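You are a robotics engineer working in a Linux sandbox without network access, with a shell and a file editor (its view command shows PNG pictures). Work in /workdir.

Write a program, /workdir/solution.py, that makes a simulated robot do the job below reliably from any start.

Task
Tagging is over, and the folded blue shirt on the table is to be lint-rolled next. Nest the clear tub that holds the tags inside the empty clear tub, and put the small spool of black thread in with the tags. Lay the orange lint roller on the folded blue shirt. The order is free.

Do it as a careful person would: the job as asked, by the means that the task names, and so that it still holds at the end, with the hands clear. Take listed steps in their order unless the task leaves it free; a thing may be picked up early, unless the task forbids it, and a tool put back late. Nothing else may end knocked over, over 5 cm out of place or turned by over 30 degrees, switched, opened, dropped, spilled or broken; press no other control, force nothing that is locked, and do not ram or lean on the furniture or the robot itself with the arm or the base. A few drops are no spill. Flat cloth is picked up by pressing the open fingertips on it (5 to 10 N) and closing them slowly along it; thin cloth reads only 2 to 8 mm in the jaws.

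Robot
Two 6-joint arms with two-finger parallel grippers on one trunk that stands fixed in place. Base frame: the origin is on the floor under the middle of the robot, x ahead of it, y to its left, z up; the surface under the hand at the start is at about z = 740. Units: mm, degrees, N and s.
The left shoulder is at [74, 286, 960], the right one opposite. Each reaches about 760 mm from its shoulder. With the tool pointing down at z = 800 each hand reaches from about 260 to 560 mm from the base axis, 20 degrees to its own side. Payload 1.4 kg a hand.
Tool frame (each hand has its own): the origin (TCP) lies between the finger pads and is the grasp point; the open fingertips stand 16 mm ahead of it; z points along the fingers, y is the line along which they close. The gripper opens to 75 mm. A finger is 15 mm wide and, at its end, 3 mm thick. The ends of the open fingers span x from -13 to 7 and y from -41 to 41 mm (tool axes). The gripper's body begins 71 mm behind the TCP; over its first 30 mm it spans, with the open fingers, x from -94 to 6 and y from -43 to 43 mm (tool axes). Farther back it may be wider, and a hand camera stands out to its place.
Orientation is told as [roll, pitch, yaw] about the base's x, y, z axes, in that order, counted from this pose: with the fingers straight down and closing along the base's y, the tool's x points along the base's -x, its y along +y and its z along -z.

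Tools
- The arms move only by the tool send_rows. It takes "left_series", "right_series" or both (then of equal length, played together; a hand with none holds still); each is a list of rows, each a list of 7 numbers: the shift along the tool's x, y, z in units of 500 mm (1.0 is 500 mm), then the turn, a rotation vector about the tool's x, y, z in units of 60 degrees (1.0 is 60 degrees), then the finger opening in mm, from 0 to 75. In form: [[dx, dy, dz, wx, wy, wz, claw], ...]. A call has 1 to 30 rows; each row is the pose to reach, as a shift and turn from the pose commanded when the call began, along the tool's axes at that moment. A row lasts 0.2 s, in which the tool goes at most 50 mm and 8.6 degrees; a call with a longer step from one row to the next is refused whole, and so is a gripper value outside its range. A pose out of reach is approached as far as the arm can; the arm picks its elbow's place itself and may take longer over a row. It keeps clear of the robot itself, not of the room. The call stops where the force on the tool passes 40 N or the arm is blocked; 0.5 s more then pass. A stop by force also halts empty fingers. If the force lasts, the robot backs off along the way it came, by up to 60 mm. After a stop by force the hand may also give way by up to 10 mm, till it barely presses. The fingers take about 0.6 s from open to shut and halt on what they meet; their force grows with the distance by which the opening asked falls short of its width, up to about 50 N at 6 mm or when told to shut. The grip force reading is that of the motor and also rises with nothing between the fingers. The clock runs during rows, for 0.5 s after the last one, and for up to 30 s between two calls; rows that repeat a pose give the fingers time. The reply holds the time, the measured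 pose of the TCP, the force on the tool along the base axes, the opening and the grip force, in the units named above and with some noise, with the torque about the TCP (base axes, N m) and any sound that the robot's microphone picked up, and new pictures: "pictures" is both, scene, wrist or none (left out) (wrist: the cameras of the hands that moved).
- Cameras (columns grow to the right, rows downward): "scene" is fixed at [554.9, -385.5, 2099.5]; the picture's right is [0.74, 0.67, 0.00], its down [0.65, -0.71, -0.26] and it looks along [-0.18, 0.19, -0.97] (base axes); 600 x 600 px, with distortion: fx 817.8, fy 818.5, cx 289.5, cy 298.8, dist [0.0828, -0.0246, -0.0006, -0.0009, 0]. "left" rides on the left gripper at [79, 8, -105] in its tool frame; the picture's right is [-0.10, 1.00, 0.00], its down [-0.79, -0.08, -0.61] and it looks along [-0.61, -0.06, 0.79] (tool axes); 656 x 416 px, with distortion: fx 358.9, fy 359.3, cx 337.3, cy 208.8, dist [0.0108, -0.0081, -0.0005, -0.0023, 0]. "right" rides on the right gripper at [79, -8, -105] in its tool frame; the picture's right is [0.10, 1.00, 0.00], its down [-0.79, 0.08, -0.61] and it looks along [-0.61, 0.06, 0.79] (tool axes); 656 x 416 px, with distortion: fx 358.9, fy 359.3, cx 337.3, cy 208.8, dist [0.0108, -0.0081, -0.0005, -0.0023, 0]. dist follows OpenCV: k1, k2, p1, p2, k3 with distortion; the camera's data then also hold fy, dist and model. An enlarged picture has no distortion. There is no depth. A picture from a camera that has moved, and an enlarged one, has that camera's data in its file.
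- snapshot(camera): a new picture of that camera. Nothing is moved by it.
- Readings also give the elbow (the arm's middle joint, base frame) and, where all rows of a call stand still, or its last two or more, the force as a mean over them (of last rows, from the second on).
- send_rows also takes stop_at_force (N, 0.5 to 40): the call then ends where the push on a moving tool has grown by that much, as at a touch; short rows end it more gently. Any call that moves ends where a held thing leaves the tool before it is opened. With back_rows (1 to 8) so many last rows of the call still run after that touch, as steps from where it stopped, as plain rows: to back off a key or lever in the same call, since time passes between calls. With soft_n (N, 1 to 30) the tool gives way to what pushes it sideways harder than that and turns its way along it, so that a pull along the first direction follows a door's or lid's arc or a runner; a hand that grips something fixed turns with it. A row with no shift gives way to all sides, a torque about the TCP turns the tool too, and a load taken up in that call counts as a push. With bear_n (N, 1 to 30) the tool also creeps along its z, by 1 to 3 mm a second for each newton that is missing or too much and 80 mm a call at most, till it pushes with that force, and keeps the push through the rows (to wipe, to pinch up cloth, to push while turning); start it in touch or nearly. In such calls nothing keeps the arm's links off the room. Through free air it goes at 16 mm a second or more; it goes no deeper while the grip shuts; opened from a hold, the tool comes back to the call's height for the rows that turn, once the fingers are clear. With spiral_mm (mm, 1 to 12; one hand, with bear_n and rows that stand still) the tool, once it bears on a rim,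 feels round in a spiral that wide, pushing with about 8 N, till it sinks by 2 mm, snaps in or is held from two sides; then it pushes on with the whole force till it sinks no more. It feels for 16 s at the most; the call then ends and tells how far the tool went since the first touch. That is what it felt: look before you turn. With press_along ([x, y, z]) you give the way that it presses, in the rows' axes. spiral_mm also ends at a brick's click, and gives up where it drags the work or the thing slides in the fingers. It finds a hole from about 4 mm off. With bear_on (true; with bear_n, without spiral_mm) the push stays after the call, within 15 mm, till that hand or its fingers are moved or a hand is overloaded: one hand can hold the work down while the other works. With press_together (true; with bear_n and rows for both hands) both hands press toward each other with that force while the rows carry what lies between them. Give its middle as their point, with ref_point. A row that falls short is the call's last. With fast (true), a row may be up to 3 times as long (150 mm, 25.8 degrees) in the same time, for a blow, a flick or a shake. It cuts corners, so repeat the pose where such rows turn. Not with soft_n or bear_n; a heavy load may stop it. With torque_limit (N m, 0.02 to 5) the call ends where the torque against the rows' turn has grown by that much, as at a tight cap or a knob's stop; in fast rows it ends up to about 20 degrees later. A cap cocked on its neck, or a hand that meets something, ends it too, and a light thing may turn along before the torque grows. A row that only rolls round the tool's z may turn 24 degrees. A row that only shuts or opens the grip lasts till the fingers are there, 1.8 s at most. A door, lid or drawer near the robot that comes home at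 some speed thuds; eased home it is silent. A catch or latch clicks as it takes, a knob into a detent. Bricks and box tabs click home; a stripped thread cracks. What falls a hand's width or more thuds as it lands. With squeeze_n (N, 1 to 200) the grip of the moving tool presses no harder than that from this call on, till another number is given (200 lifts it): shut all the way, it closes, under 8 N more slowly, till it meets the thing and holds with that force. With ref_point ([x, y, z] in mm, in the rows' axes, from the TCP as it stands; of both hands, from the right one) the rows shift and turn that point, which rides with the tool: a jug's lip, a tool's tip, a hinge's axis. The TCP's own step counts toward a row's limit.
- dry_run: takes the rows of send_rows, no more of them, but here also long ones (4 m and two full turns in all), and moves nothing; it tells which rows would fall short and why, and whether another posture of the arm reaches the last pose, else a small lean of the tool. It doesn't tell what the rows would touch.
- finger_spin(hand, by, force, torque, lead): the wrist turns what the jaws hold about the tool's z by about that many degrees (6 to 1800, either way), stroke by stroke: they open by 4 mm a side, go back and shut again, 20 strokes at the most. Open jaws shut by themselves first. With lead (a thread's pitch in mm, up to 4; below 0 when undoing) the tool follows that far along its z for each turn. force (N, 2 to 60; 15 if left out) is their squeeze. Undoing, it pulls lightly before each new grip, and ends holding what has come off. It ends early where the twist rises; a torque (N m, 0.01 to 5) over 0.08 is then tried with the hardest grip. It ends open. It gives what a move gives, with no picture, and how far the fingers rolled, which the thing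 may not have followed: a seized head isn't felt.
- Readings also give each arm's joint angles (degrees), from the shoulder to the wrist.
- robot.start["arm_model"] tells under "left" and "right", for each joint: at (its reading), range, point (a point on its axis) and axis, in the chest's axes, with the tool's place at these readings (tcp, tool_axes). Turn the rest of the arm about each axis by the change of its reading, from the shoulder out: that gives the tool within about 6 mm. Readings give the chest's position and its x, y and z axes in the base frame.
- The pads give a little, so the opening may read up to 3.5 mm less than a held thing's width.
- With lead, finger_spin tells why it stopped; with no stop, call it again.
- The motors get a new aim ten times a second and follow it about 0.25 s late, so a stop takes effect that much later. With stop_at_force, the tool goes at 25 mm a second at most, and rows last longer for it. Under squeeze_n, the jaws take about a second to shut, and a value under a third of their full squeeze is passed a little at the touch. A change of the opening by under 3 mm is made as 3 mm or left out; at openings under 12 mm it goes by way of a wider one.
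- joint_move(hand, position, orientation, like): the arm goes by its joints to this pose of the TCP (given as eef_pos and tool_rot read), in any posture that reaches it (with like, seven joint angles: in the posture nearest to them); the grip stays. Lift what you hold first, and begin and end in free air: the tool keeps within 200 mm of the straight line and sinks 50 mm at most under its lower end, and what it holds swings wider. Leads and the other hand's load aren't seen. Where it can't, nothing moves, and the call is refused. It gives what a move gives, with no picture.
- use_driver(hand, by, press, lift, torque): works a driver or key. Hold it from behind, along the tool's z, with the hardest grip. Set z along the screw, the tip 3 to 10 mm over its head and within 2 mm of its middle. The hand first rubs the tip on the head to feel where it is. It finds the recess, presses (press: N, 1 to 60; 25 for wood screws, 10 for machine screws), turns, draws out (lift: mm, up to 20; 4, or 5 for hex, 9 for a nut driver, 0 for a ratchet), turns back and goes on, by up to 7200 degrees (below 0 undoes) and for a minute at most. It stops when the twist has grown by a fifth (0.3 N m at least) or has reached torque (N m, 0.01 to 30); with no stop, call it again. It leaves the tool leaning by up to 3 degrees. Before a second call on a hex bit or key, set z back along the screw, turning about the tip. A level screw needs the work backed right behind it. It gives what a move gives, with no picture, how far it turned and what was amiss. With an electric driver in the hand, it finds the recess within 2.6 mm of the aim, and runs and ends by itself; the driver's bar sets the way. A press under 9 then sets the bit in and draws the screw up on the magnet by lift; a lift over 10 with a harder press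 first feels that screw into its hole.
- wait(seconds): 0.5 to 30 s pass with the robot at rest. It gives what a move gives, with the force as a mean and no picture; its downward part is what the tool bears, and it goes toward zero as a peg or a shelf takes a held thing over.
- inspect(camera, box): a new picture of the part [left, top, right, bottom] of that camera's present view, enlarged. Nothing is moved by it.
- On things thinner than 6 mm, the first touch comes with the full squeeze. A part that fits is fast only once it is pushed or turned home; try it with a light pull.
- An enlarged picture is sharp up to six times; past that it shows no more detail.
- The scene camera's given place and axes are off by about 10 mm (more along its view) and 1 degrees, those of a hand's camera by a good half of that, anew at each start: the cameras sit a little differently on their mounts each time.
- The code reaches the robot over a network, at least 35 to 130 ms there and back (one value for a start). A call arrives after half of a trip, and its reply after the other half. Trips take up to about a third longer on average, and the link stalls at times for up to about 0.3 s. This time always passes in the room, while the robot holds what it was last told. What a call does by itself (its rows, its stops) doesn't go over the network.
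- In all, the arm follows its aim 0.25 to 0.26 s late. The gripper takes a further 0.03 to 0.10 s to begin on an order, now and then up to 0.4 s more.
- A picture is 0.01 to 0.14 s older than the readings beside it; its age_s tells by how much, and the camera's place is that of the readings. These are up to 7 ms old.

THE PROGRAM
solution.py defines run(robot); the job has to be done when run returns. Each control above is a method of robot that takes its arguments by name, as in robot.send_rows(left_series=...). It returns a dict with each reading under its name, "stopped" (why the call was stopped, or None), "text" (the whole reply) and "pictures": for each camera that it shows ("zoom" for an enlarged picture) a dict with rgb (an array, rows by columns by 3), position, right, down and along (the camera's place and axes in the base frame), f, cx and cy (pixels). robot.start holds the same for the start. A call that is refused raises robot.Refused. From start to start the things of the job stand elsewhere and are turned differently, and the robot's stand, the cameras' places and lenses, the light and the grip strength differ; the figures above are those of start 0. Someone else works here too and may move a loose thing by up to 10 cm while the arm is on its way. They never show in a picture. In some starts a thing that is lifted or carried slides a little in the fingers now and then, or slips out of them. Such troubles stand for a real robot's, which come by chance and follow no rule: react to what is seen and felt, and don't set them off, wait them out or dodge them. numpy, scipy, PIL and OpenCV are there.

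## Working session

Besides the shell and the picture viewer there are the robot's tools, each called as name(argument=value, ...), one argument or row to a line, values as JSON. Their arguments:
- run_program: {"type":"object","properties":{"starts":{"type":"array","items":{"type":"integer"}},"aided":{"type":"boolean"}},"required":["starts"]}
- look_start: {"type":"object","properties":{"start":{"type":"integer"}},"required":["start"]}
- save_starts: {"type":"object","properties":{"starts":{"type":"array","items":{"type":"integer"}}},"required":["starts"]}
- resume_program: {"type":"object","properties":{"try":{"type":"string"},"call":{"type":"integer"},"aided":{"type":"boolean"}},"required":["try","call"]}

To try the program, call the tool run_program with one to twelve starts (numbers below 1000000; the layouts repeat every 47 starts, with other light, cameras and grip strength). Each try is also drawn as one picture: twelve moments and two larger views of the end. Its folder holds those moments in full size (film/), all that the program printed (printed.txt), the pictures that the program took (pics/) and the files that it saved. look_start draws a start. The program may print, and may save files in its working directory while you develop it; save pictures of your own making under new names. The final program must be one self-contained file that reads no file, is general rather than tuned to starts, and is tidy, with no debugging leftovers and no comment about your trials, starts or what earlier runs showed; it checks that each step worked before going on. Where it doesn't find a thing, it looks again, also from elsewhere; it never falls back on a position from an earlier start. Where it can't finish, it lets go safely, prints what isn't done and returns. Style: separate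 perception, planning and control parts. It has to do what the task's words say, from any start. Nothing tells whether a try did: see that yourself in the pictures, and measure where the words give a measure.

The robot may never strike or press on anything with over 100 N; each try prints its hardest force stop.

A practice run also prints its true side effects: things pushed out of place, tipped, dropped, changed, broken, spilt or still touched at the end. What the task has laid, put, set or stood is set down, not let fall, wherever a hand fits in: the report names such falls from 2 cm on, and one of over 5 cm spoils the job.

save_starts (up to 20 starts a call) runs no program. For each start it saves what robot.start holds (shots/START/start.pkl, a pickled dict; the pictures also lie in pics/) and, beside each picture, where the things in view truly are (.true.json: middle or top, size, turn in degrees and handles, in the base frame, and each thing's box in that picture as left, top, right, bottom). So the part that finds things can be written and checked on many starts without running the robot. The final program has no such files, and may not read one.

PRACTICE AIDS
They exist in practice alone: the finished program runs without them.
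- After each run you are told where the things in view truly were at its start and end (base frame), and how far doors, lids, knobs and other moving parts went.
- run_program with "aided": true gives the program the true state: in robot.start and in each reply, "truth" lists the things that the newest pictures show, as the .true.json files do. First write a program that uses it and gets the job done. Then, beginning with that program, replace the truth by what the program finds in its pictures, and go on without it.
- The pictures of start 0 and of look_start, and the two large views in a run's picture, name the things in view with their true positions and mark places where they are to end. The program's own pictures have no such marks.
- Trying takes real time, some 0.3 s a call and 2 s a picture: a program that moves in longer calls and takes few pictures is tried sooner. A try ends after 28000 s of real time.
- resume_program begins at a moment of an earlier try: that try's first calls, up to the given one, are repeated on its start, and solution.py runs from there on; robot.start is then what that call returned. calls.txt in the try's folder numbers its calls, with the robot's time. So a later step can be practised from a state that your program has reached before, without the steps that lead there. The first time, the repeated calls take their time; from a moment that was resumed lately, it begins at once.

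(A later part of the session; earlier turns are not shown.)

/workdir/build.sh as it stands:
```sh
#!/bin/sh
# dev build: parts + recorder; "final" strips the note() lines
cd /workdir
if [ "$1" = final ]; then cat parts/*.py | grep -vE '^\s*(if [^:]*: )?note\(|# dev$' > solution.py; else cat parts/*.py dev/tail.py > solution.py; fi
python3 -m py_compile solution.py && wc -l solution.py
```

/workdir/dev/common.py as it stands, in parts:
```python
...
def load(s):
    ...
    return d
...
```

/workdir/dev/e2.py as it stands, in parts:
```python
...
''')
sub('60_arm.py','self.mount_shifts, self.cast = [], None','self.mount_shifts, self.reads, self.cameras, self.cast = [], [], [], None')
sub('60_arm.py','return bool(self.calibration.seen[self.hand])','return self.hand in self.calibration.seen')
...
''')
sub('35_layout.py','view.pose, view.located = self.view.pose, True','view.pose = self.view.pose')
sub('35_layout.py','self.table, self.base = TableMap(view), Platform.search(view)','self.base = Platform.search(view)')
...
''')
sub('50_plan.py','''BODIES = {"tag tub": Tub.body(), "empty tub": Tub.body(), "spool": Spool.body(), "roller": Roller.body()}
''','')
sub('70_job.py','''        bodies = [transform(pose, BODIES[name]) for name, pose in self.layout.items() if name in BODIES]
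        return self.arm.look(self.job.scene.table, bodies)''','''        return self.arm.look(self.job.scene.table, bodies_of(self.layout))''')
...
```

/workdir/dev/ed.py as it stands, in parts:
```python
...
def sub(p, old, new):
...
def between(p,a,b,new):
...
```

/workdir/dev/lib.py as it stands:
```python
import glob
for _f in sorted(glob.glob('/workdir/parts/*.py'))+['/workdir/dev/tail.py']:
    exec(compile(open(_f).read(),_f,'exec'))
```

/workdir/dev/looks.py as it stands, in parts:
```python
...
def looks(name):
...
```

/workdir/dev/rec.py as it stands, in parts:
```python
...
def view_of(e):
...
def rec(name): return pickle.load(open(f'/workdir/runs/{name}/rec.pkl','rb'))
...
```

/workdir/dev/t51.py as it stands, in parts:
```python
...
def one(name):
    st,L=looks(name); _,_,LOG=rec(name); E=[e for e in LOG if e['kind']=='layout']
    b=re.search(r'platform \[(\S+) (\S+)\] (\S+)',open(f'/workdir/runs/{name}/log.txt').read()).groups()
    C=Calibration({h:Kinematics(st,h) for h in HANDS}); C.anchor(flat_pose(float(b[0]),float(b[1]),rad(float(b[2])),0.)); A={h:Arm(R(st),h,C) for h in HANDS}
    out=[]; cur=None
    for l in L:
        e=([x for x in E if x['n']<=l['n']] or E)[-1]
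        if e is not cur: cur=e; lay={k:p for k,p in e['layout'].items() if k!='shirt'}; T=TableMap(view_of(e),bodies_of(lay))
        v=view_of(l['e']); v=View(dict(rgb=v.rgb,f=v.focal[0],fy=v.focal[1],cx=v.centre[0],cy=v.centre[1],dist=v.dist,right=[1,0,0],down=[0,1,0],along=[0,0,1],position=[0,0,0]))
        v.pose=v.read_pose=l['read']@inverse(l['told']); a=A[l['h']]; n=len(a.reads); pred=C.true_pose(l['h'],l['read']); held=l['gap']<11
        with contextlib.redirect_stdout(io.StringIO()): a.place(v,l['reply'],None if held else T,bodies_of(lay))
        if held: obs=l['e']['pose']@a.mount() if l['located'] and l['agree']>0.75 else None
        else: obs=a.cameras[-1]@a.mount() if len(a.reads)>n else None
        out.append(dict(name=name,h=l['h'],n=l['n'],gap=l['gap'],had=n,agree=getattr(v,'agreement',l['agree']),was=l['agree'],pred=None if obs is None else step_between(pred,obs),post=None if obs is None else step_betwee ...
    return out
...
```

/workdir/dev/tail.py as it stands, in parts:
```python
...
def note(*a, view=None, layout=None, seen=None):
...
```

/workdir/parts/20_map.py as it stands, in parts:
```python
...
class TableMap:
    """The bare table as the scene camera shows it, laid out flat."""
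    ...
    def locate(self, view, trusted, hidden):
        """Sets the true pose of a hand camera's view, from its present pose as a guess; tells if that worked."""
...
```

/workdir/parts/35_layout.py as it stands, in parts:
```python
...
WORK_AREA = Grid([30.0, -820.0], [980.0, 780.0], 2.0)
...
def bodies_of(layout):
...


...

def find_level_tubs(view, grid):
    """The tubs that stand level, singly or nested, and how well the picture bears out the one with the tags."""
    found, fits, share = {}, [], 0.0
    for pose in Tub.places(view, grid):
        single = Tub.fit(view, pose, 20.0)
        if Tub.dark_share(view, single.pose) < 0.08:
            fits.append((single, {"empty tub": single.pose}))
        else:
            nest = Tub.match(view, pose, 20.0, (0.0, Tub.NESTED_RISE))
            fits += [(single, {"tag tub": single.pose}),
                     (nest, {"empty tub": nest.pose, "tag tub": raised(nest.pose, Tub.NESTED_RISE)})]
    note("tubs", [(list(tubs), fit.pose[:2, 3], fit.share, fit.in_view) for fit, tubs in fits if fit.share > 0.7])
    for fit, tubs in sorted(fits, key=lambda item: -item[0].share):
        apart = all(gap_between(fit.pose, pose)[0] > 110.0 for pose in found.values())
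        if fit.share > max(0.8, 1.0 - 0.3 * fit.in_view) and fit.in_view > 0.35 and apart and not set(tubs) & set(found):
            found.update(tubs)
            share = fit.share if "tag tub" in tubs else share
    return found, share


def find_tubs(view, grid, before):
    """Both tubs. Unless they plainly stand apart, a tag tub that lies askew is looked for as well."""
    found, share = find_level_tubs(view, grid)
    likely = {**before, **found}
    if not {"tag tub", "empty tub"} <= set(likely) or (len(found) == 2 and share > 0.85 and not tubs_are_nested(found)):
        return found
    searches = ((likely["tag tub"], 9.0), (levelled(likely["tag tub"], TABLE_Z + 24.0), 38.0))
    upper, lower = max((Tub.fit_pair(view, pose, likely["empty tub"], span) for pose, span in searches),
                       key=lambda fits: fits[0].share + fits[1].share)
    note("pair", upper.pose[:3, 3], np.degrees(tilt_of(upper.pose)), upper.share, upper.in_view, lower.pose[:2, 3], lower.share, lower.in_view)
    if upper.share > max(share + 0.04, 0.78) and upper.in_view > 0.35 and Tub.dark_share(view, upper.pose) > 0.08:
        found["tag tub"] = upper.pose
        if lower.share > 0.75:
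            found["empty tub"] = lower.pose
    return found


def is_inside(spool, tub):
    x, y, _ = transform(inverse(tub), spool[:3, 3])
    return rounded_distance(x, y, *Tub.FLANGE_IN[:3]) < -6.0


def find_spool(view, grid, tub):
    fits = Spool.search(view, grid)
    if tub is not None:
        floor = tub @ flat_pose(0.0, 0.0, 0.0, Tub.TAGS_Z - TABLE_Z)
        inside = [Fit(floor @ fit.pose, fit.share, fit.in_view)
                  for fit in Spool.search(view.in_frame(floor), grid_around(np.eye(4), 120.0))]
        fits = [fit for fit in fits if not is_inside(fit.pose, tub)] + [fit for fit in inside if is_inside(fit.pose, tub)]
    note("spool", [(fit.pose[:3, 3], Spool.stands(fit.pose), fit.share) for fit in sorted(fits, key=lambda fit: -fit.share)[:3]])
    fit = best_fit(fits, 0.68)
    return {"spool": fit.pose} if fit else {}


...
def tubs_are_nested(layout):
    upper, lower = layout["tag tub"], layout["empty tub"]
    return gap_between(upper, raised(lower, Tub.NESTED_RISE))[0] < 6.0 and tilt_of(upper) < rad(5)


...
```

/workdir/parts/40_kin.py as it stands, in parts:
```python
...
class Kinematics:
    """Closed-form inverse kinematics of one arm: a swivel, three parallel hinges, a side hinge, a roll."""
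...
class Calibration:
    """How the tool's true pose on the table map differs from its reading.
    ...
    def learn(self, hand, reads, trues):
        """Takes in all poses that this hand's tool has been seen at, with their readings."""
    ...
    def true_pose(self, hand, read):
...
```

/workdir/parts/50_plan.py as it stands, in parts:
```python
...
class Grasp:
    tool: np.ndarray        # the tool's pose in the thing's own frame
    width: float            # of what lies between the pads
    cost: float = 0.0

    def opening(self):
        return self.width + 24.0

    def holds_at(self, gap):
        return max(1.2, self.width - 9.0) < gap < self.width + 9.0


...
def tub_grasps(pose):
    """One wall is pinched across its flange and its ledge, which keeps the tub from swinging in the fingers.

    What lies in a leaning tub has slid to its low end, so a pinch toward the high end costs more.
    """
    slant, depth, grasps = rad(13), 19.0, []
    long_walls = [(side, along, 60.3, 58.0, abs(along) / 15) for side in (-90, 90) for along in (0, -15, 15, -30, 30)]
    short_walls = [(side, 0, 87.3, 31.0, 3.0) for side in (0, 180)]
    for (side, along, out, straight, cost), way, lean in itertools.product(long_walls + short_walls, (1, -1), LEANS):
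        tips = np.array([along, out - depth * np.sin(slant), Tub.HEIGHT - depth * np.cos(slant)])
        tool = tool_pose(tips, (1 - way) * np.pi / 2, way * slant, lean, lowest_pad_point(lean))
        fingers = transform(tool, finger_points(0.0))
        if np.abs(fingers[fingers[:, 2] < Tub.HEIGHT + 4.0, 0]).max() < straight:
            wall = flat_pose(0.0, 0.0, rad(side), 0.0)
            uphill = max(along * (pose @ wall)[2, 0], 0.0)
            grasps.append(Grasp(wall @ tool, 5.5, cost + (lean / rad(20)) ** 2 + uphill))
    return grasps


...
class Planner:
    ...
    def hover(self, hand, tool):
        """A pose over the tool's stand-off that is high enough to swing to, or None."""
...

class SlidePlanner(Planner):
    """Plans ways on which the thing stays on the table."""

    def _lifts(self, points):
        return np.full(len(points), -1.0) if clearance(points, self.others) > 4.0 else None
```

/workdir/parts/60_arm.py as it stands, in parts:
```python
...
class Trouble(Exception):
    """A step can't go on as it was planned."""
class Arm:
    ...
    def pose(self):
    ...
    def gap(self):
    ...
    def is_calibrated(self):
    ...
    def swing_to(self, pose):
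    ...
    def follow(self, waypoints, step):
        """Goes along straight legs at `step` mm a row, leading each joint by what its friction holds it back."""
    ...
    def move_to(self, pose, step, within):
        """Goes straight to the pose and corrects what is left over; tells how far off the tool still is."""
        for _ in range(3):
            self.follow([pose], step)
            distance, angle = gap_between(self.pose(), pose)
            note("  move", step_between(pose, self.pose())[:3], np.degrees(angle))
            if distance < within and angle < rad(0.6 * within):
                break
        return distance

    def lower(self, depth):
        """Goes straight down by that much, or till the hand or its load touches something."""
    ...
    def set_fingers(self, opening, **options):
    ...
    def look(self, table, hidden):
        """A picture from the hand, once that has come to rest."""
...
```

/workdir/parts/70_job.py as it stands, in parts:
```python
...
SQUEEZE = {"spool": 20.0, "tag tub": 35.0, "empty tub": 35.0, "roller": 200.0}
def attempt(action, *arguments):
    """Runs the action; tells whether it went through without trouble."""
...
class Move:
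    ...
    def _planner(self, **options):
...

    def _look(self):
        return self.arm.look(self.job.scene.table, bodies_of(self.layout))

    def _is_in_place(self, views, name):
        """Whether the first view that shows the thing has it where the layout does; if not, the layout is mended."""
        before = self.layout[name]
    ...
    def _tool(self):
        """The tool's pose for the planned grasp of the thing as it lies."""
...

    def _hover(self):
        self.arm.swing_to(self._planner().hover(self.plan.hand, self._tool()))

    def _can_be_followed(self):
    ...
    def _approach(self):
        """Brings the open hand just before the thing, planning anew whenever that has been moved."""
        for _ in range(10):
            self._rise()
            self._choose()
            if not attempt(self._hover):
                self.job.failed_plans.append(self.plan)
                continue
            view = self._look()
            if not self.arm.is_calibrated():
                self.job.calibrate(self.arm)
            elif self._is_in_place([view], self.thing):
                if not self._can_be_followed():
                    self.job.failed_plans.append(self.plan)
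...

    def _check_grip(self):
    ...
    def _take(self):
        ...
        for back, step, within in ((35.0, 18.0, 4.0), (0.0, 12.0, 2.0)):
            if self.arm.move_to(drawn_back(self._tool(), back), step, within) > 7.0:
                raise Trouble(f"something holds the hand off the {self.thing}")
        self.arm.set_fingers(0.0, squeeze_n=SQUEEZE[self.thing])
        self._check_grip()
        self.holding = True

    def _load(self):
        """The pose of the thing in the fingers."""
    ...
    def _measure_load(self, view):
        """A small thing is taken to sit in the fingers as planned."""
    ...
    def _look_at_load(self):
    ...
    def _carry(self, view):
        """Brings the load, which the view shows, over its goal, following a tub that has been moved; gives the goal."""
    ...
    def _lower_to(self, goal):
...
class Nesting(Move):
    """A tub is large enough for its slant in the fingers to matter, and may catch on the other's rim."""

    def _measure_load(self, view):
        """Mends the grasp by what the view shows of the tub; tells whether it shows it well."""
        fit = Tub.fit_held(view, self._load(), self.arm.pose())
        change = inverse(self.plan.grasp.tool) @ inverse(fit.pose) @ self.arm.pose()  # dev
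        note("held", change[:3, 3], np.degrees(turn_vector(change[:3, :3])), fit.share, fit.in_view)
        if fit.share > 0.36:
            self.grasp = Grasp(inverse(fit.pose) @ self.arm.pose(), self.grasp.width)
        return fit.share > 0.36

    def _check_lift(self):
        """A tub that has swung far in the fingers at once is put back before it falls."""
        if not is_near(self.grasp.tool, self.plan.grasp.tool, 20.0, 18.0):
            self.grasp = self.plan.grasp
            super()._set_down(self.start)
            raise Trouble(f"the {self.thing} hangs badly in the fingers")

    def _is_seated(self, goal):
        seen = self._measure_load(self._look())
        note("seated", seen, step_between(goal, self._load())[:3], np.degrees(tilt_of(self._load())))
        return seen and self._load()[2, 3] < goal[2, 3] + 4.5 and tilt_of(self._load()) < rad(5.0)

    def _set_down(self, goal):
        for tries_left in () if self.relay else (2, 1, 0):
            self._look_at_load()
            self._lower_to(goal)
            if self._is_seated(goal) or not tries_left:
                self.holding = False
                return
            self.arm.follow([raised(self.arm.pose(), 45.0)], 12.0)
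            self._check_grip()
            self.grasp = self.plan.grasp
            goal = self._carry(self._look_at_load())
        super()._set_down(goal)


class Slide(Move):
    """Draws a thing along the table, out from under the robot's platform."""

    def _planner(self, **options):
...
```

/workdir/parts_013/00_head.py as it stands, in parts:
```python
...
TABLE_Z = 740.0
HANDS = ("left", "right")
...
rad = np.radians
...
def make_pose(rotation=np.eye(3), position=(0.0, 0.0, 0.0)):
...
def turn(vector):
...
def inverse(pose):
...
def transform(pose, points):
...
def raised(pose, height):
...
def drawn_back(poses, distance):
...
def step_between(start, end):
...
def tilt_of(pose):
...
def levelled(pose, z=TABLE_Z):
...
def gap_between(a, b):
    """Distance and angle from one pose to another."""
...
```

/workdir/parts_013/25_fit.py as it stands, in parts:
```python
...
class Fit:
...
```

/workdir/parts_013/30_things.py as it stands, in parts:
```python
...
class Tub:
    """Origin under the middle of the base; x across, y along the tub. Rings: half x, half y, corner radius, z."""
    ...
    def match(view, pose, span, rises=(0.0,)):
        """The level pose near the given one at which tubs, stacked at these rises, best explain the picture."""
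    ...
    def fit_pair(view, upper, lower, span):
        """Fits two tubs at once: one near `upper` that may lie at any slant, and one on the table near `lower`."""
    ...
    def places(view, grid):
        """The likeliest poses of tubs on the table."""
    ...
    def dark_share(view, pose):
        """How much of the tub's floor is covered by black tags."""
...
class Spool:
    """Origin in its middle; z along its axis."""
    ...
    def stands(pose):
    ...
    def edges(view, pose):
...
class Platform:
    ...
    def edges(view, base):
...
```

View /workdir/view/a.png

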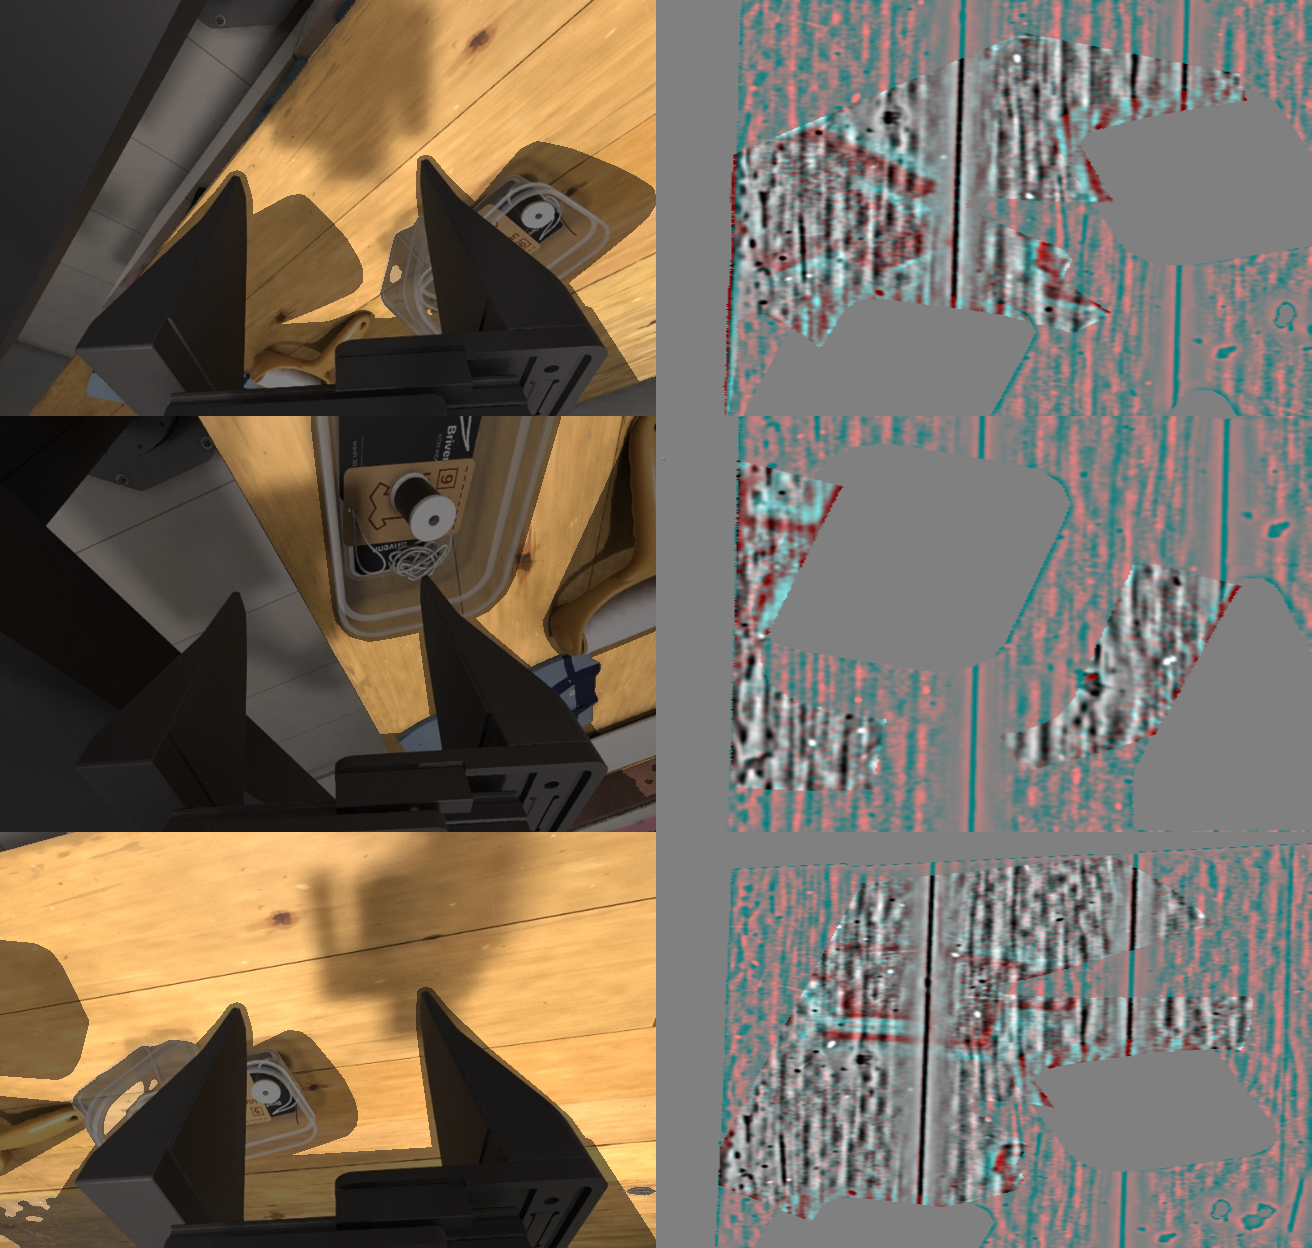

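```bash
cd /workdir/dev && cat > t55.py <<'E'
# does a tilt of the scene camera explain the residuals?
from looks import *
import lib,io,contextlib
from multiprocessing import Pool
name=sys.argv[1]; st,L=looks(name); _,_,LOG=rec(name); E=[e for e in LOG if e['kind']=='layout']
O=[o for o in pickle.load(open('replay.pkl','rb')) if o['name']==name and o['obs'] is not None and o['gap']>11 and o['n']<int(sys.argv[2])]
K={h:Kinematics(st,h) for h in HANDS}
def one(t):
    C=Calibration(K); got={h:[] for h in HANDS}; cur=None; ag=[]
    for o in O:
        l=[x for x in L if x['n']==o['n'] and x['h']==o['h']][0]
        e=([x for x in E if x['n']<=l['n']] or E)[-1]
        if e is not cur:
            cur=e; lay={k:p for k,p in e['layout'].items() if k!='shirt'}; sv=view_of(e)
            piv=make_pose(position=(400,0,TABLE_Z)); sv.pose=piv@make_pose(turn(rad([t[0],t[1],0])))@inverse(piv)@sv.pose
            T=TableMap(sv,bodies_of(lay))
        v=view_of(l['e']); v.pose=o['obs']@inverse(l['told'])
        if T.locate(v,True,bodies_of(lay)): got[o['h']].append((o['read'],v.pose@l['told'])); ag.append(v.agreement)
    for h in HANDS: C.learn(h,*map(np.array,zip(*got[h])))
    R=np.array([step_between(C.true_pose(h,r),p) for h in HANDS for r,p in got[h]])*[1,1,1,57.3,57.3,57.3]
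    return t,len(R),np.sqrt((R**2).mean(0)).round(2).tolist(),np.mean(ag).round(3)
if __name__=='__main__':
    for r in Pool(2).map(one,[(0,0),(1,0),(-1,0),(0,1),(0,-1)]): print(r)
E
time python3 t55.py 013_start6 150
```

```text
((0, 0), 23, [1.38, 2.06, 2.1, 0.4, 0.27, 0.13], np.float64(0.84))
((1, 0), 23, [1.47, 1.94, 1.97, 0.41, 0.28, 0.12], np.float64(0.842))
((-1, 0), 23, [1.52, 2.37, 2.46, 0.41, 0.3, 0.18], np.float64(0.838))
((0, 1), 23, [1.37, 2.08, 2.23, 0.45, 0.3, 0.14], np.float64(0.841))
((0, -1), 23, [1.46, 2.13, 2.06, 0.36, 0.25, 0.13], np.float64(0.839))
real	0m24.400s
user	0m37.568s
sys	0m3.440s
```

```bash
cd /workdir && grep -H seated runs/01[1-3]*/log.txt | sed 's/runs\///;s/\/log.txt//' ; grep -H -A0 ' down ' runs/013*/log.txt | sed 's/runs\///;s/\/log.txt//' | awk '{print}' | head -60; cat dev/ed.py
```

```text
011_start1:@68 seated True [-1.0 -3.3 0.6] 0.56
011_start10:@66 seated True [0.1 0.8 0.6] 0.26
011_start14:@114 seated True [0.3 1.1 -0.5] 0.57
011_start3:@120 seated True [0.9 1.5 0.3] 0.54
012_start12:@73 seated True [0.9 0.5 -1.1] 0.49
012_start16:@65 seated True [0.0 1.0 -0.1] 0.57
012_start26:@69 seated True [0.7 -0.2 -2.0] 0.23
012_start31:@64 seated True [0.6 -0.7 1.1] 1.08
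012_start38:@68 seated False [16.3 -2.4 19.1] 3.9
012_start38:@82 seated True [0.7 -1.0 2.7] 0.55
012_start5:@67 seated True [-1.9 -0.6 -0.6] 0.02
012_start9:@67 seated False [-1.1 1.2 0.7] 0.42
012_start9:@78 seated True [-0.6 -0.9 1.5] 0.50
013_start11:@79 seated True [-1.2 -4.6 5.0] 4.2
013_start11:@91 seated True [-1.4 1.5 -0.7] 0.68
013_start13:@73 seated True [3.5 -0.4 0.0] 0.55
013_start15:@65 seated True [2.2 0.5 2.2] 0.40
013_start17:@74 seated True [2.6 -3.2 -0.4] 2.24
013_start18:@68 seated True [-4.1 -0.5 -5.0] 0.88
013_start38:@67 seated True [0.5 0.2 2.1] 0.55
013_start6:@72 seated True [3.3 8.5 27.1] 7.4
013_start6:@91 seated True [3.1 0.8 1.2] 0.83
013_start8:@68 seated True [-0.8 4.6 -3.0] 2.03
013_start11:@31 down [-1.1 0.8 -2.6] 24.7 (0.20 0.50 3.0)
--
013_start11:@77 down [-0.2 -1.2 5.6] 5.3 (-0.90 -0.40 3.7)
013_start11:@78 down [1.6 -1.0 1.2] 5.3 (-2.30 -6.0 4.1)
--
013_start11:@90 down [-1.5 2.2 -1.1] 5.3 (0.30 -0.40 1.00)
--
013_start11:@131 down [3.9 -4.8 7.2] 9.9 (0.40 0.40 4.0)
013_start11:@132 down [4.1 -3.9 4.4] 9.9 (-1.20 0.00 5.9)
--
013_start11:@184 down [-2.1 3.1 -7.1] 26.6 (-0.70 -0.20 1.10)
--
013_start13:@38 down [-0.7 -0.9 -1.9] 24.5 (0.30 0.10 2.70)
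--
013_start13:@72 down [3.4 -0.3 0.4] 5.3 (-1.10 -0.20 3.0)
--
013_start13:@105 down [-1.5 -1.7 -3.5] 25.0 (-1.30 -0.40 1.00)
--
013_start15:@29 down [1.0 0.6 0.5] 24.9 (8.0 2.90 2.80)
--
013_start15:@63 down [2.9 0.3 2.1] 5.2 (-0.60 0.30 4.9)
013_start15:@64 down [2.8 -0.4 0.8] 5.2 (-0.90 0.80 6.8)
--
013_start15:@93 down [-1.7 -0.1 -2.5] 24.9 (-4.1 1.90 0.90)
--
013_start17:@37 down [-0.3 -1.6 -1.1] 24.8 (-1.10 -0.90 3.5)
--
013_start17:@72 down [3.3 2.0 3.0] 5.2 (-0.40 0.10 1.40)
013_start17:@73 down [1.8 3.0 1.4] 5.2 (1.80 0.60 4.3)
--
013_start17:@102 down [16.1 -8.5 9.1] 25.1 (-1.60 0.60 4.9)
013_start17:@103 down [15.1 -7.7 6.2] 25.1 (-0.80 1.60 4.9)
--
013_start18:@32 down [-1.0 -0.2 -1.8] 24.8 (0.10 -0.50 1.60)
--
013_start18:@67 down [-2.5 -0.3 -4.2] 5.3 (1.40 0.30 2.40)
--
013_start18:@130 down [-0.9 -1.0 0.2] 26.9 (-2.90 1.00 3.8)
--
013_start38:@31 down [-2.2 -2.4 1.2] 25.5 (-1.60 0.00 5.2)
--
013_start38:@66 down [-0.2 1.2 1.4] 5.3 (-2.10 -2.80 3.0)
--
013_start38:@98 down [0.6 0.0 -1.4] 5.5 (-0.40 -0.10 3.1)
--
013_start6:@29 down [-2.0 -1.3 -4.1] 26.9 (-1.20 0.80 2.30)
--
013_start6:@70 down [8.0 -1.2 9.0] 5.3 (-0.40 -0.10 4.4)
013_start6:@71 down [8.6 -1.4 7.2] 5.3 (-4.7 1.40 5.3)
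--
013_start6:@89 down [1.7 -1.3 2.4] 5.3 (0.20 -0.40 2.30)
013_start6:@90 down [3.0 0.1 0.7] 5.3 (-2.60 1.30 3.2)
--
013_start6:@211 down [-2.4 0.0 -0.8] 25.1 (-2.50 1.60 2.90)
--
013_start8:@31 down [-0.4 -2.2 -0.9] 25.1 (-1.00 0.20 3.3)
--
013_start8:@67 down [-1.6 2.6 -3.8] 5.3 (0.30 0.20 2.60)
--
013_start8:@96 down [-3.8 0.5 -2.0] 26.1 (0.20 0.70 1.80)
import os; os.chdir('/workdir/parts')
def sub(p, old, new):
    s=open(p).read(); assert s.count(old)==1,(p,old[:60],s.count(old)); open(p,'w').write(s.replace(old,new))
def between(p,a,b,new):
    s=open(p).read(); assert s.count(a)==1,(p,a[:60],s.count(a)); i=s.index(a); j=s.index(b,i) if b else len(s); open(p,'w').write(s[:i]+new+s[j:])
```

```bash
cd /workdir/dev && cat > e1.py <<'E'
from ed import *
J='70_job.py'; L='35_layout.py'; P='50_plan.py'; A='60_arm.py'
# nest verdict
between(L,'def find_level_tubs','def is_inside','''def find_level_tubs(view, grid):
    """The tubs that stand level, singly or nested, and how well the picture bears out the one with the tags."""
    found, fits, share = {}, [], 0.0
    for pose in Tub.places(view, grid):
        single = Tub.fit(view, pose, 20.0)
        if Tub.dark_share(view, single.pose) < 0.08:
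            fits.append((single, {"empty tub": single.pose}))
        else:
            nest = Tub.match(view, pose, 20.0, (0.0, Tub.NESTED_RISE))
            fits += [(single, {"tag tub": single.pose}),
                     (nest, {"empty tub": nest.pose, "tag tub": raised(nest.pose, Tub.NESTED_RISE)})]
    note("tubs", [(list(tubs), fit.pose[:2, 3], fit.share, fit.in_view) for fit, tubs in fits if fit.share > 0.7])
    fits = [(fit, tubs) for fit, tubs in fits if fit.share > max(0.8, 1.0 - 0.3 * fit.in_view) and fit.in_view > 0.35]
    nest_bonus = 0.04 * (grid is WORK_AREA and all("tag tub" in tubs for _, tubs in fits))
    for fit, tubs in sorted(fits, key=lambda item: -item[0].share - nest_bonus * len(item[1])):
        if all(gap_between(fit.pose, pose)[0] > 110.0 for pose in found.values()) and not set(tubs) & set(found):
            found.update(tubs)
            share = fit.share if "tag tub" in tubs else share
    return found, share


def find_tubs(view, grid, before):
    """Both tubs. Unless they plainly stand apart, a tag tub that lies askew is looked for as well."""
    found, share = find_level_tubs(view, grid)
    likely, nested = {**before, **found}, len(found) == 2 and tubs_are_nested(found)
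    if not {"tag tub", "empty tub"} <= set(likely) or (len(found) == 2 and share > 0.85 and not nested):
        return found
    searches = ((likely["tag tub"], 9.0), (levelled(likely["tag tub"], TABLE_Z + 24.0), 38.0))
    upper, lower = max((Tub.fit_pair(view, pose, likely["empty tub"], span) for pose, span in searches),
                       key=lambda fits: fits[0].share + fits[1].share)
    note("pair", upper.pose[:3, 3], np.degrees(tilt_of(upper.pose)), upper.share, upper.in_view, lower.pose[:2, 3], lower.share, lower.in_view)
    if nested and (upper.share < share + 0.07 or upper.pose[2, 3] < TABLE_Z + Tub.NESTED_RISE + 4.0):
        return found
    if upper.share > max(share + 0.04, 0.78) and upper.in_view > 0.35 and Tub.dark_share(view, upper.pose) > 0.08:
        found["tag tub"] = upper.pose
        if lower.share > 0.75:
            found["empty tub"] = lower.pose
    return found


''')
sub(L,'''    upper, lower = layout["tag tub"], layout["empty tub"]
    return gap_between(upper, raised(lower, Tub.NESTED_RISE))[0] < 6.0 and tilt_of(upper) < rad(5)
''','''    x, y, z = transform(inverse(layout["empty tub"]), layout["tag tub"][:3, 3])
    return np.hypot(x, y) < 8.0 and z < Tub.NESTED_RISE + 5.0 and tilt_of(layout["tag tub"]) < rad(5)
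''')
sub(L,'''def find_spool(view, grid, tub):
    fits''','''def find_spool(view, grid, tub):
    """On the table or in the tub. There a standing spool is given a head start, as the wall and the tags blur its edges."""
    fits''')
sub(L,'''[Fit(floor @ fit.pose, fit.share, fit.in_view)
''','''[Fit(floor @ fit.pose, fit.share + 0.1 * Spool.stands(fit.pose), fit.in_view)
''')
# grips
sub(P,'''    cost: float = 0.0

    def opening''','''    cost: float = 0.0
    slack: float = 9.0      # a wider gap than this allows means that the fingers have caught something else

    def opening''')
sub(P,'''        return max(1.2, self.width - 9.0) < gap < self.width + 9.0
''','''        return gap > max(1.2, self.width - 9.0)
''')
sub(P,'''cost + (lean / rad(20)) ** 2 + uphill))''','''cost + (lean / rad(20)) ** 2 + uphill, 2.5))''')
sub(J,'''            if self.arm.move_to(drawn_back(self._tool(), back), step, within) > 7.0:
                raise Trouble(f"something holds the hand off the {self.thing}")
        self.arm.set_fingers(0.0, squeeze_n=SQUEEZE[self.thing])
        self._check_grip()
''','''            aim = drawn_back(self._tool(), back)
            self.arm.move_to(aim, step, within)
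            x, y, ahead = transform(inverse(self.arm.pose()), aim[:3, 3])
            if ahead > 6.0 or np.hypot(x, y) > 10.0:
                raise Trouble(f"something holds the hand off the {self.thing}")
        self.arm.set_fingers(0.0, squeeze_n=SQUEEZE[self.thing])
        self._check_grip()
        if self.arm.gap() > self.grasp.width + self.grasp.slack:
            raise Trouble(f"the fingers have caught more than they should of the {self.thing}")
''')
sub(A,'''        """Goes straight to the pose and corrects what is left over; tells how far off the tool still is."""''','''        """Goes straight to the pose and corrects what is left over."""''')
sub(A,'''                break
        return distance
''','''                break
''')
# freeze
sub(J,'''    def _look(self):
        return self.arm.look(self.job.scene.table, bodies_of(self.layout))
''','''    def _look(self):
        """A tub in the fingers hides too much of the table for the arm to learn from the view."""
        hidden = "tub" in self.thing and self.arm.opening == 0.0
        return self.arm.look(None if hidden else self.job.scene.table, bodies_of(self.layout))
''')
sub(J,'''    def _hover(self):
        self.arm.swing_to(self._planner().hover(self.plan.hand, self._tool()))
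''','''    def _hover(self, pose):
        """Swings the hand to above its grasp of the thing at that pose."""
        self.arm.swing_to(self._planner().hover(self.plan.hand, pose @ self.plan.grasp.tool))
''')
sub(J,'''attempt(self._hover):''','''attempt(self._hover, self.start):''')
between(J,'''    def _is_seated''','''class Slide''','''    def _is_seated(self, goal):
        note("seated", step_between(goal, self._load())[:3], np.degrees(tilt_of(self._load())))
        return self._load()[2, 3] < goal[2, 3] + 4.5 and tilt_of(self._load()) < rad(5.0)

    def _set_down(self, goal):
        for tries_left in () if self.relay else (2, 1, 0):
            self._look_at_load()
            self._lower_to(goal)
            if (self._measure_load(self._look()) or not tries_left) and self._is_seated(goal):
                self.holding = False
                return
            self.arm.follow([raised(self.arm.pose(), 45.0)], 12.0)
            self._check_grip()
            self.grasp = self.plan.grasp
            view = self._look_at_load()
            if not tries_left:
                raise Trouble(f"the {self.thing} doesn't go into its seat")
            goal = self._carry(view)
        super()._set_down(goal)


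''')
sub(J,'''may catch on the other's rim."""

''','''may catch on the other's rim."""

    def __init__(self, job, step, thing):
        super().__init__(job, step, thing)
        self.scouts = set()

    def _choose(self):
        """Each arm first looks at the goal with its hand empty, to learn its own error there."""
        super()._choose()
        if not self.relay and self.arm not in self.scouts:
            self.scouts.add(self.arm)
            if attempt(self._hover, self.plan.goal):
                view = self._look()
                if self.arm.is_calibrated():
                    self._is_in_place([view], self.step.target)
                self._choose()

''')
E
python3 e1.py && cd .. && ./build.sh && awk '{n=substr($1,2)+0} n>=95 && n<=106' runs/013_start17/log.txt | cut -c1-200
```

```text
2428 solution.py
@95   move [4.5 -2.1 0.5] 0.98
@96   move [-0.8 0.6 0.8] 0.39
@97 gap 25.1 (-0.10 -0.80 0.10)
@98 gap 25.3 (-1.20 0.10 -2.40)
@99 look right 0.82 [-0.3 -0.1 -0.8] 0.23 5
@100 gap 25.1 (-4.4 2.70 0.60)
@101   move [-0.0 1.5 -0.9] 0.41
@102 down [16.1 -8.5 9.1] 25.1 (-1.60 0.60 4.9)
@103 down [15.1 -7.7 6.2] 25.1 (-0.80 1.60 4.9)
```

```bash
cd /workdir/dev && cat > e2.py <<'E'
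from ed import *
sub('70_job.py','''        if not self.relay and self.arm not in self.scouts:''','''        if not self.relay and self.arm not in self.scouts and gap_between(self.start, self.plan.goal)[0] > 100.0:''')
E
python3 e2.py && cd .. && ./build.sh
```

```text
2428 solution.py
```

run_program(
  starts=[6,11,18,19,20,21],
)

```text
start 6: the program ran to its end; ended at 261 s after 200 calls; force stops 0; side effects: none; picture: runs/014_start6/film.png
truly, at the start (base frame, mm): tag tub middle [341.0, -116.0, 765.0], turned 165.0 degrees; lower plastic tub top [509.0, 107.0, 742.0], turned -161.0 degrees; thread spool middle [295.0, -395.0, 761.0], turned -170.0 degrees; tag tub top [341.0, -116.0, 742.0], turned 165.0 degrees; lint roller middle [516.0, -244.0, 763.0], turned -179.0 degrees; folded blue shirt middle [403.0, -531.0, 742.0], its own corners [[510.0, -487.0, 741.0], [518.0, -539.0, 741.0], [484.0, -443.0, 742.0], [508.0, -588.0, 743.0]], 30% lying open; length of tag string middle [351.0, -56.0, 744.0]; strung black hang tag middle [347.0, -94.0, 747.0], turned -109.0 degrees; bare black tag card middle [333.0, -102.0, 743.0], turned 166.0 degrees; bare black tag card middle [331.0, -107.0, 745.0], turned 165.0 degrees; tag string middle [380.0, -80.0, 746.0]; strung brown hang tag middle [338.0, -127.0, 747.0], turned 70.0 degrees; bare black tag card middle [326.0, -130.0, 746.0], turned 164.0 degrees; bare black tag card middle [325.0, -132.0, 745.0], turned 168.0 degrees; tag string middle [301.0, -144.0, 748.0]; hank of tag string middle [336.0, -171.0, 753.0]
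truly, at the end (base frame, mm): tag tub middle [533.0, 98.0, 781.0], turned -164.0 degrees; lower plastic tub top [535.0, 98.0, 742.0], turned -163.0 degrees; thread spool middle [526.0, 113.0, 785.0], turned -144.0 degrees; tag tub top [533.0, 98.0, 758.0], turned -164.0 degrees; lint roller middle [400.0, -520.0, 766.0], turned 102.0 degrees; folded blue shirt middle [403.0, -531.0, 742.0], its own corners [[510.0, -487.0, 741.0], [518.0, -539.0, 741.0], [484.0, -443.0, 742.0], [508.0, -588.0, 743.0]], 30% lying open; sticky roll middle [316.0, -537.0, 767.0], turned to -10.9 degrees (shut 0.0, open 360.0); shirt button middle [350.0, -539.0, 744.0], turned -81.0 degrees
truly, parts that move: sticky roll turns from 0 (shut) to 360 (open) degrees: -5.9 at the start, -11.3 to -5.9 on the way, -10.9 at the end
The job is done.
real 914 s, cpu 107 s

start 11: the program ran to its end; ended at 197 s after 161 calls; force stops 0; side effects: none; picture: runs/014_start11/film.png
truly, at the start (base frame, mm): tag tub middle [367.0, -186.0, 765.0], turned -173.0 degrees; lower plastic tub top [395.0, 166.0, 742.0], turned 159.0 degrees; thread spool middle [330.0, -318.0, 761.0], turned 43.0 degrees; tag tub top [367.0, -186.0, 742.0], turned -173.0 degrees; lint roller middle [627.0, -148.0, 763.0], turned -177.0 degrees; folded blue shirt middle [453.0, -531.0, 742.0], its own corners [[560.0, -487.0, 741.0], [568.0, -539.0, 741.0], [534.0, -443.0, 742.0], [558.0, -588.0, 743.0]], 30% lying open; hank of tag string middle [383.0, -239.0, 753.0]; tag string middle [340.0, -227.0, 748.0]; bare black tag card middle [358.0, -204.0, 746.0], turned -174.0 degrees; bare black tag card middle [358.0, -206.0, 745.0], turned -170.0 degrees; strung brown hang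 tag middle [368.0, -197.0, 747.0], turned 92.0 degrees; length of tag string middle [354.0, -127.0, 744.0]; bare black tag card middle [355.0, -182.0, 745.0], turned -173.0 degrees; bare black tag card middle [354.0, -176.0, 743.0], turned -172.0 degrees; strung black hang tag middle [364.0, -164.0, 747.0], turned -87.0 degrees; tag string middle [390.0, -138.0, 746.0]
truly, at the end (base frame, mm): tag tub middle [384.0, 148.0, 781.0], turned 161.0 degrees; lower plastic tub top [384.0, 150.0, 742.0], turned 162.0 degrees; thread spool middle [376.0, 154.0, 785.0], turned 11.0 degrees; tag tub top [384.0, 148.0, 758.0], turned 161.0 degrees; lint roller middle [455.0, -530.0, 766.0], turned 115.0 degrees; folded blue shirt middle [453.0, -530.0, 742.0], its own corners [[559.0, -486.0, 741.0], [568.0, -538.0, 741.0], [534.0, -443.0, 742.0], [558.0, -587.0, 743.0]], 30% lying open; sticky roll middle [378.0, -567.0, 766.0], turned to -12.2 degrees (shut 0.0, open 360.0); shirt button middle [496.0, -523.0, 746.0], turned -80.0 degrees
truly, parts that move: sticky roll turns from 0 (shut) to 360 (open) degrees: -5.9 at the start, -12.5 to -5.9 on the way, -12.2 at the end
The job is done.
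real 739 s, cpu 67 s

start 18: the program ran to its end; ended at 184 s after 139 calls; force stops 0; side effects: none; picture: runs/014_start18/film.png
truly, at the start (base frame, mm): tag tub middle [438.0, -91.0, 765.0], turned 87.0 degrees; lower plastic tub top [352.0, 202.0, 742.0], turned -16.0 degrees; thread spool middle [334.0, -340.0, 761.0], turned -95.0 degrees; tag tub top [438.0, -91.0, 742.0], turned 87.0 degrees; lint roller middle [675.0, -83.0, 763.0], turned 169.0 degrees; folded blue shirt middle [453.0, -481.0, 742.0], its own corners [[560.0, -437.0, 741.0], [568.0, -489.0, 741.0], [534.0, -393.0, 742.0], [558.0, -538.0, 743.0]], 30% lying open; lower plastic tub middle [352.0, 202.0, 765.0], turned -16.0 degrees; hank of tag string middle [383.0, -97.0, 753.0]; shirt button middle [400.0, -489.0, 744.0], turned -81.0 degrees; strung brown hang tag middle [427.0, -91.0, 747.0], turned -8.0 degrees; tag string middle [481.0, -122.0, 746.0]; bare black tag card middle [422.0, -79.0, 746.0], turned 86.0 degrees; bare black tag card middle [420.0, -79.0, 745.0], turned 89.0 degrees; strung black hang tag middle [461.0, -92.0, 747.0], turned 173.0 degrees; tag string middle [402.0, -58.0, 748.0]; shirt button middle [497.0, -474.0, 746.0], turned -81.0 degrees
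truly, at the end (base frame, mm): tag tub middle [348.0, 202.0, 781.0], turned 165.0 degrees; lower plastic tub top [350.0, 202.0, 742.0], turned -16.0 degrees; thread spool middle [349.0, 205.0, 785.0], turned -20.0 degrees; tag tub top [348.0, 202.0, 758.0], turned 165.0 degrees; lint roller middle [460.0, -480.0, 765.0], turned 102.0 degrees; folded blue shirt middle [453.0, -482.0, 742.0], its own corners [[559.0, -437.0, 741.0], [568.0, -489.0, 741.0], [534.0, -393.0, 742.0], [558.0, -538.0, 743.0]], 30% lying open; sticky roll middle [376.0, -498.0, 767.0], turned to -30.7 degrees (shut 0.0, open 360.0); length of tag string middle [356.0, 264.0, 760.0]
truly, parts that move: sticky roll turns from 0 (shut) to 360 (open) degrees: -5.9 at the start, -31 to -5.3 on the way, -30.7 at the end
Trouble: the tag tub isn't seen where it was.
The job is done.
real 570 s, cpu 83 s

start 19: the program ran to its end; ended at 156 s after 125 calls; force stops 0; side effects: none; picture: runs/014_start19/film.png
truly, at the start (base frame, mm): tag tub middle [411.0, -168.0, 765.0], turned 179.0 degrees; lower plastic tub top [405.0, 65.0, 742.0], turned -6.0 degrees; thread spool middle [314.0, -208.0, 761.0], turned 11.0 degrees; tag tub top [411.0, -168.0, 742.0], turned 179.0 degrees; lint roller middle [629.0, -147.0, 763.0], turned 176.0 degrees; folded blue shirt middle [453.0, -531.0, 742.0], its own corners [[560.0, -487.0, 741.0], [568.0, -539.0, 741.0], [534.0, -443.0, 742.0], [558.0, -588.0, 743.0]], 30% lying open; lower plastic tub middle [405.0, 65.0, 765.0], turned -6.0 degrees; length of tag string middle [407.0, -108.0, 744.0]; strung black hang tag middle [411.0, -146.0, 747.0], turned -96.0 degrees; tag string middle [379.0, -205.0, 748.0];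 bare black tag card middle [400.0, -156.0, 743.0], turned 179.0 degrees; bare black tag card middle [400.0, -162.0, 745.0], turned 179.0 degrees; tag string middle [440.0, -124.0, 746.0]; hank of tag string middle [419.0, -223.0, 753.0]; bare black tag card middle [399.0, -185.0, 746.0], turned 178.0 degrees; bare black tag card middle [399.0, -187.0, 745.0], turned -179.0 degrees
truly, at the end (base frame, mm): tag tub middle [405.0, 64.0, 781.0], turned 174.0 degrees; lower plastic tub top [405.0, 65.0, 742.0], turned -6.0 degrees; thread spool middle [400.0, 64.0, 785.0], turned 9.0 degrees; tag tub top [405.0, 64.0, 758.0], turned 174.0 degrees; lint roller middle [454.0, -533.0, 766.0], turned 106.0 degrees; folded blue shirt middle [453.0, -531.0, 742.0], its own corners [[559.0, -487.0, 741.0], [568.0, -539.0, 741.0], [534.0, -443.0, 742.0], [558.0, -588.0, 743.0]], 29% lying open; sticky roll middle [371.0, -557.0, 767.0], turned to -30.4 degrees (shut 0.0, open 360.0); shirt button middle [400.0, -540.0, 744.0], turned -80.0 degrees
truly, parts that move: sticky roll turns from 0 (shut) to 360 (open) degrees: -5.9 at the start, -30.4 to -5.9 on the way, -30.4 at the end
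The job is done.
real 577 s, cpu 67 s

start 20: the program ran to its end; ended at 205 s after 154 calls; force stops 0; side effects: none; picture: runs/014_start20/film.png
truly, at the start (base frame, mm): tag tub middle [427.0, -12.0, 765.0], turned 81.0 degrees; thread spool middle [335.0, -120.0, 761.0], turned -167.0 degrees; tag tub top [427.0, -12.0, 742.0], turned 81.0 degrees; lint roller middle [528.0, -194.0, 763.0], turned -106.0 degrees; folded blue shirt middle [453.0, -431.0, 742.0], its own corners [[560.0, -387.0, 741.0], [568.0, -439.0, 741.0], [534.0, -343.0, 742.0], [558.0, -488.0, 743.0]], 30% lying open; tag string middle [395.0, 25.0, 748.0]; hank of tag string middle [371.0, -13.0, 753.0]; bare black tag card middle [412.0, 2.0, 746.0], turned 80.0 degrees; bare black tag card middle [410.0, 2.0, 745.0], turned 84.0 degrees; strung brown hang tag middle [416.0, -10.0, 747.0], turned -13.0 degrees; bare black tag card middle [441.0, -3.0, 743.0], turned 82.0 degrees; strung black hang tag middle [449.0, -15.0, 747.0], turned 167.0 degrees; length of tag string middle [488.0, -16.0, 744.0]; tag string middle [467.0, -47.0, 746.0]; lower plastic tub middle [493.0, 242.0, 765.0], turned 79.0 degrees; shirt button middle [400.0, -439.0, 744.0], turned -81.0 degrees
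truly, at the end (base frame, mm): tag tub middle [492.0, 244.0, 781.0], turned 78.0 degrees; lower plastic tub top [493.0, 244.0, 742.0], turned 79.0 degrees; thread spool middle [495.0, 256.0, 785.0], turned 178.0 degrees; tag tub top [492.0, 244.0, 758.0], turned 78.0 degrees; lint roller middle [415.0, -472.0, 767.0], turned -50.0 degrees; folded blue shirt middle [428.0, -468.0, 743.0], its own corners [[536.0, -456.0, 741.0], [538.0, -501.0, 741.0], [527.0, -404.0, 742.0], [514.0, -549.0, 743.0]], 29% lying open; shirt button middle [376.0, -463.0, 744.0], turned -96.0 degrees; shirt button middle [470.0, -472.0, 746.0], turned -94.0 degrees; sticky roll middle [481.0, -418.0, 768.0], turned to -178.6 degrees (shut 0.0, open 360.0)
truly, parts that move: sticky roll turns from 0 (shut) to 360 (open) degrees: -5.9 at the start, -178.6 to -5.9 on the way, -178.6 at the end; kitchen scale tare button slides from 0 (shut) to 2 (open) mm: -0 at the start, -0 to -0 on the way, -0 at the end
The job is done.
real 817 s, cpu 98 s

start 21: the program ran to its end; ended at 158 s after 123 calls; force stops 0; side effects: none; picture: runs/014_start21/film.png
truly, at the start (base frame, mm): tag tub middle [382.0, -21.0, 765.0], turned 24.0 degrees; lower plastic tub top [434.0, 205.0, 742.0], turned -114.0 degrees; thread spool middle [329.0, -218.0, 761.0], turned -158.0 degrees; tag tub top [382.0, -21.0, 742.0], turned 24.0 degrees; lint roller middle [639.0, -47.0, 763.0], turned 165.0 degrees; folded blue shirt middle [453.0, -481.0, 742.0], its own corners [[560.0, -437.0, 741.0], [568.0, -489.0, 741.0], [534.0, -393.0, 742.0], [558.0, -538.0, 743.0]], 30% lying open; tag string middle [374.0, -73.0, 746.0]; length of tag string middle [411.0, -74.0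, 744.0]; strung black hang tag middle [391.0, -42.0, 747.0], turned 109.0 degrees; bare black tag card middle [397.0, -27.0, 743.0], turned 24.0 degrees; bare black tag card middle [395.0, -22.0, 745.0], turned 24.0 degrees; strung brown hang tag middle [377.0, -10.0, 747.0], turned -71.0 degrees; bare black tag card middle [386.0, -1.0, 746.0], turned 22.0 degrees; bare black tag card middle [385.0, 1.0, 745.0], turned 26.0 degrees; lower plastic tub middle [434.0, 205.0, 765.0], turned -114.0 degrees; hank of tag string middle [352.0, 26.0, 753.0]
truly, at the end (base frame, mm): tag tub middle [430.0, 203.0, 781.0], turned 67.0 degrees; lower plastic tub top [430.0, 201.0, 742.0], turned -114.0 degrees; thread spool middle [433.0, 204.0, 785.0], turned -121.0 degrees; tag tub top [430.0, 203.0, 758.0], turned 67.0 degrees; lint roller middle [454.0, -477.0, 766.0], turned 107.0 degrees; folded blue shirt middle [453.0, -481.0, 742.0], its own corners [[560.0, -437.0, 741.0], [568.0, -489.0, 741.0], [534.0, -393.0, 742.0], [558.0, -538.0, 743.0]], 30% lying open; sticky roll middle [372.0, -502.0, 767.0], turned to -17.5 degrees (shut 0.0, open 360.0)
truly, parts that move: sticky roll turns from 0 (shut) to 360 (open) degrees: -5.7 at the start, -19.2 to -5.7 on the way, -17.5 at the end
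The job is done.
real 521 s, cpu 83 s
```

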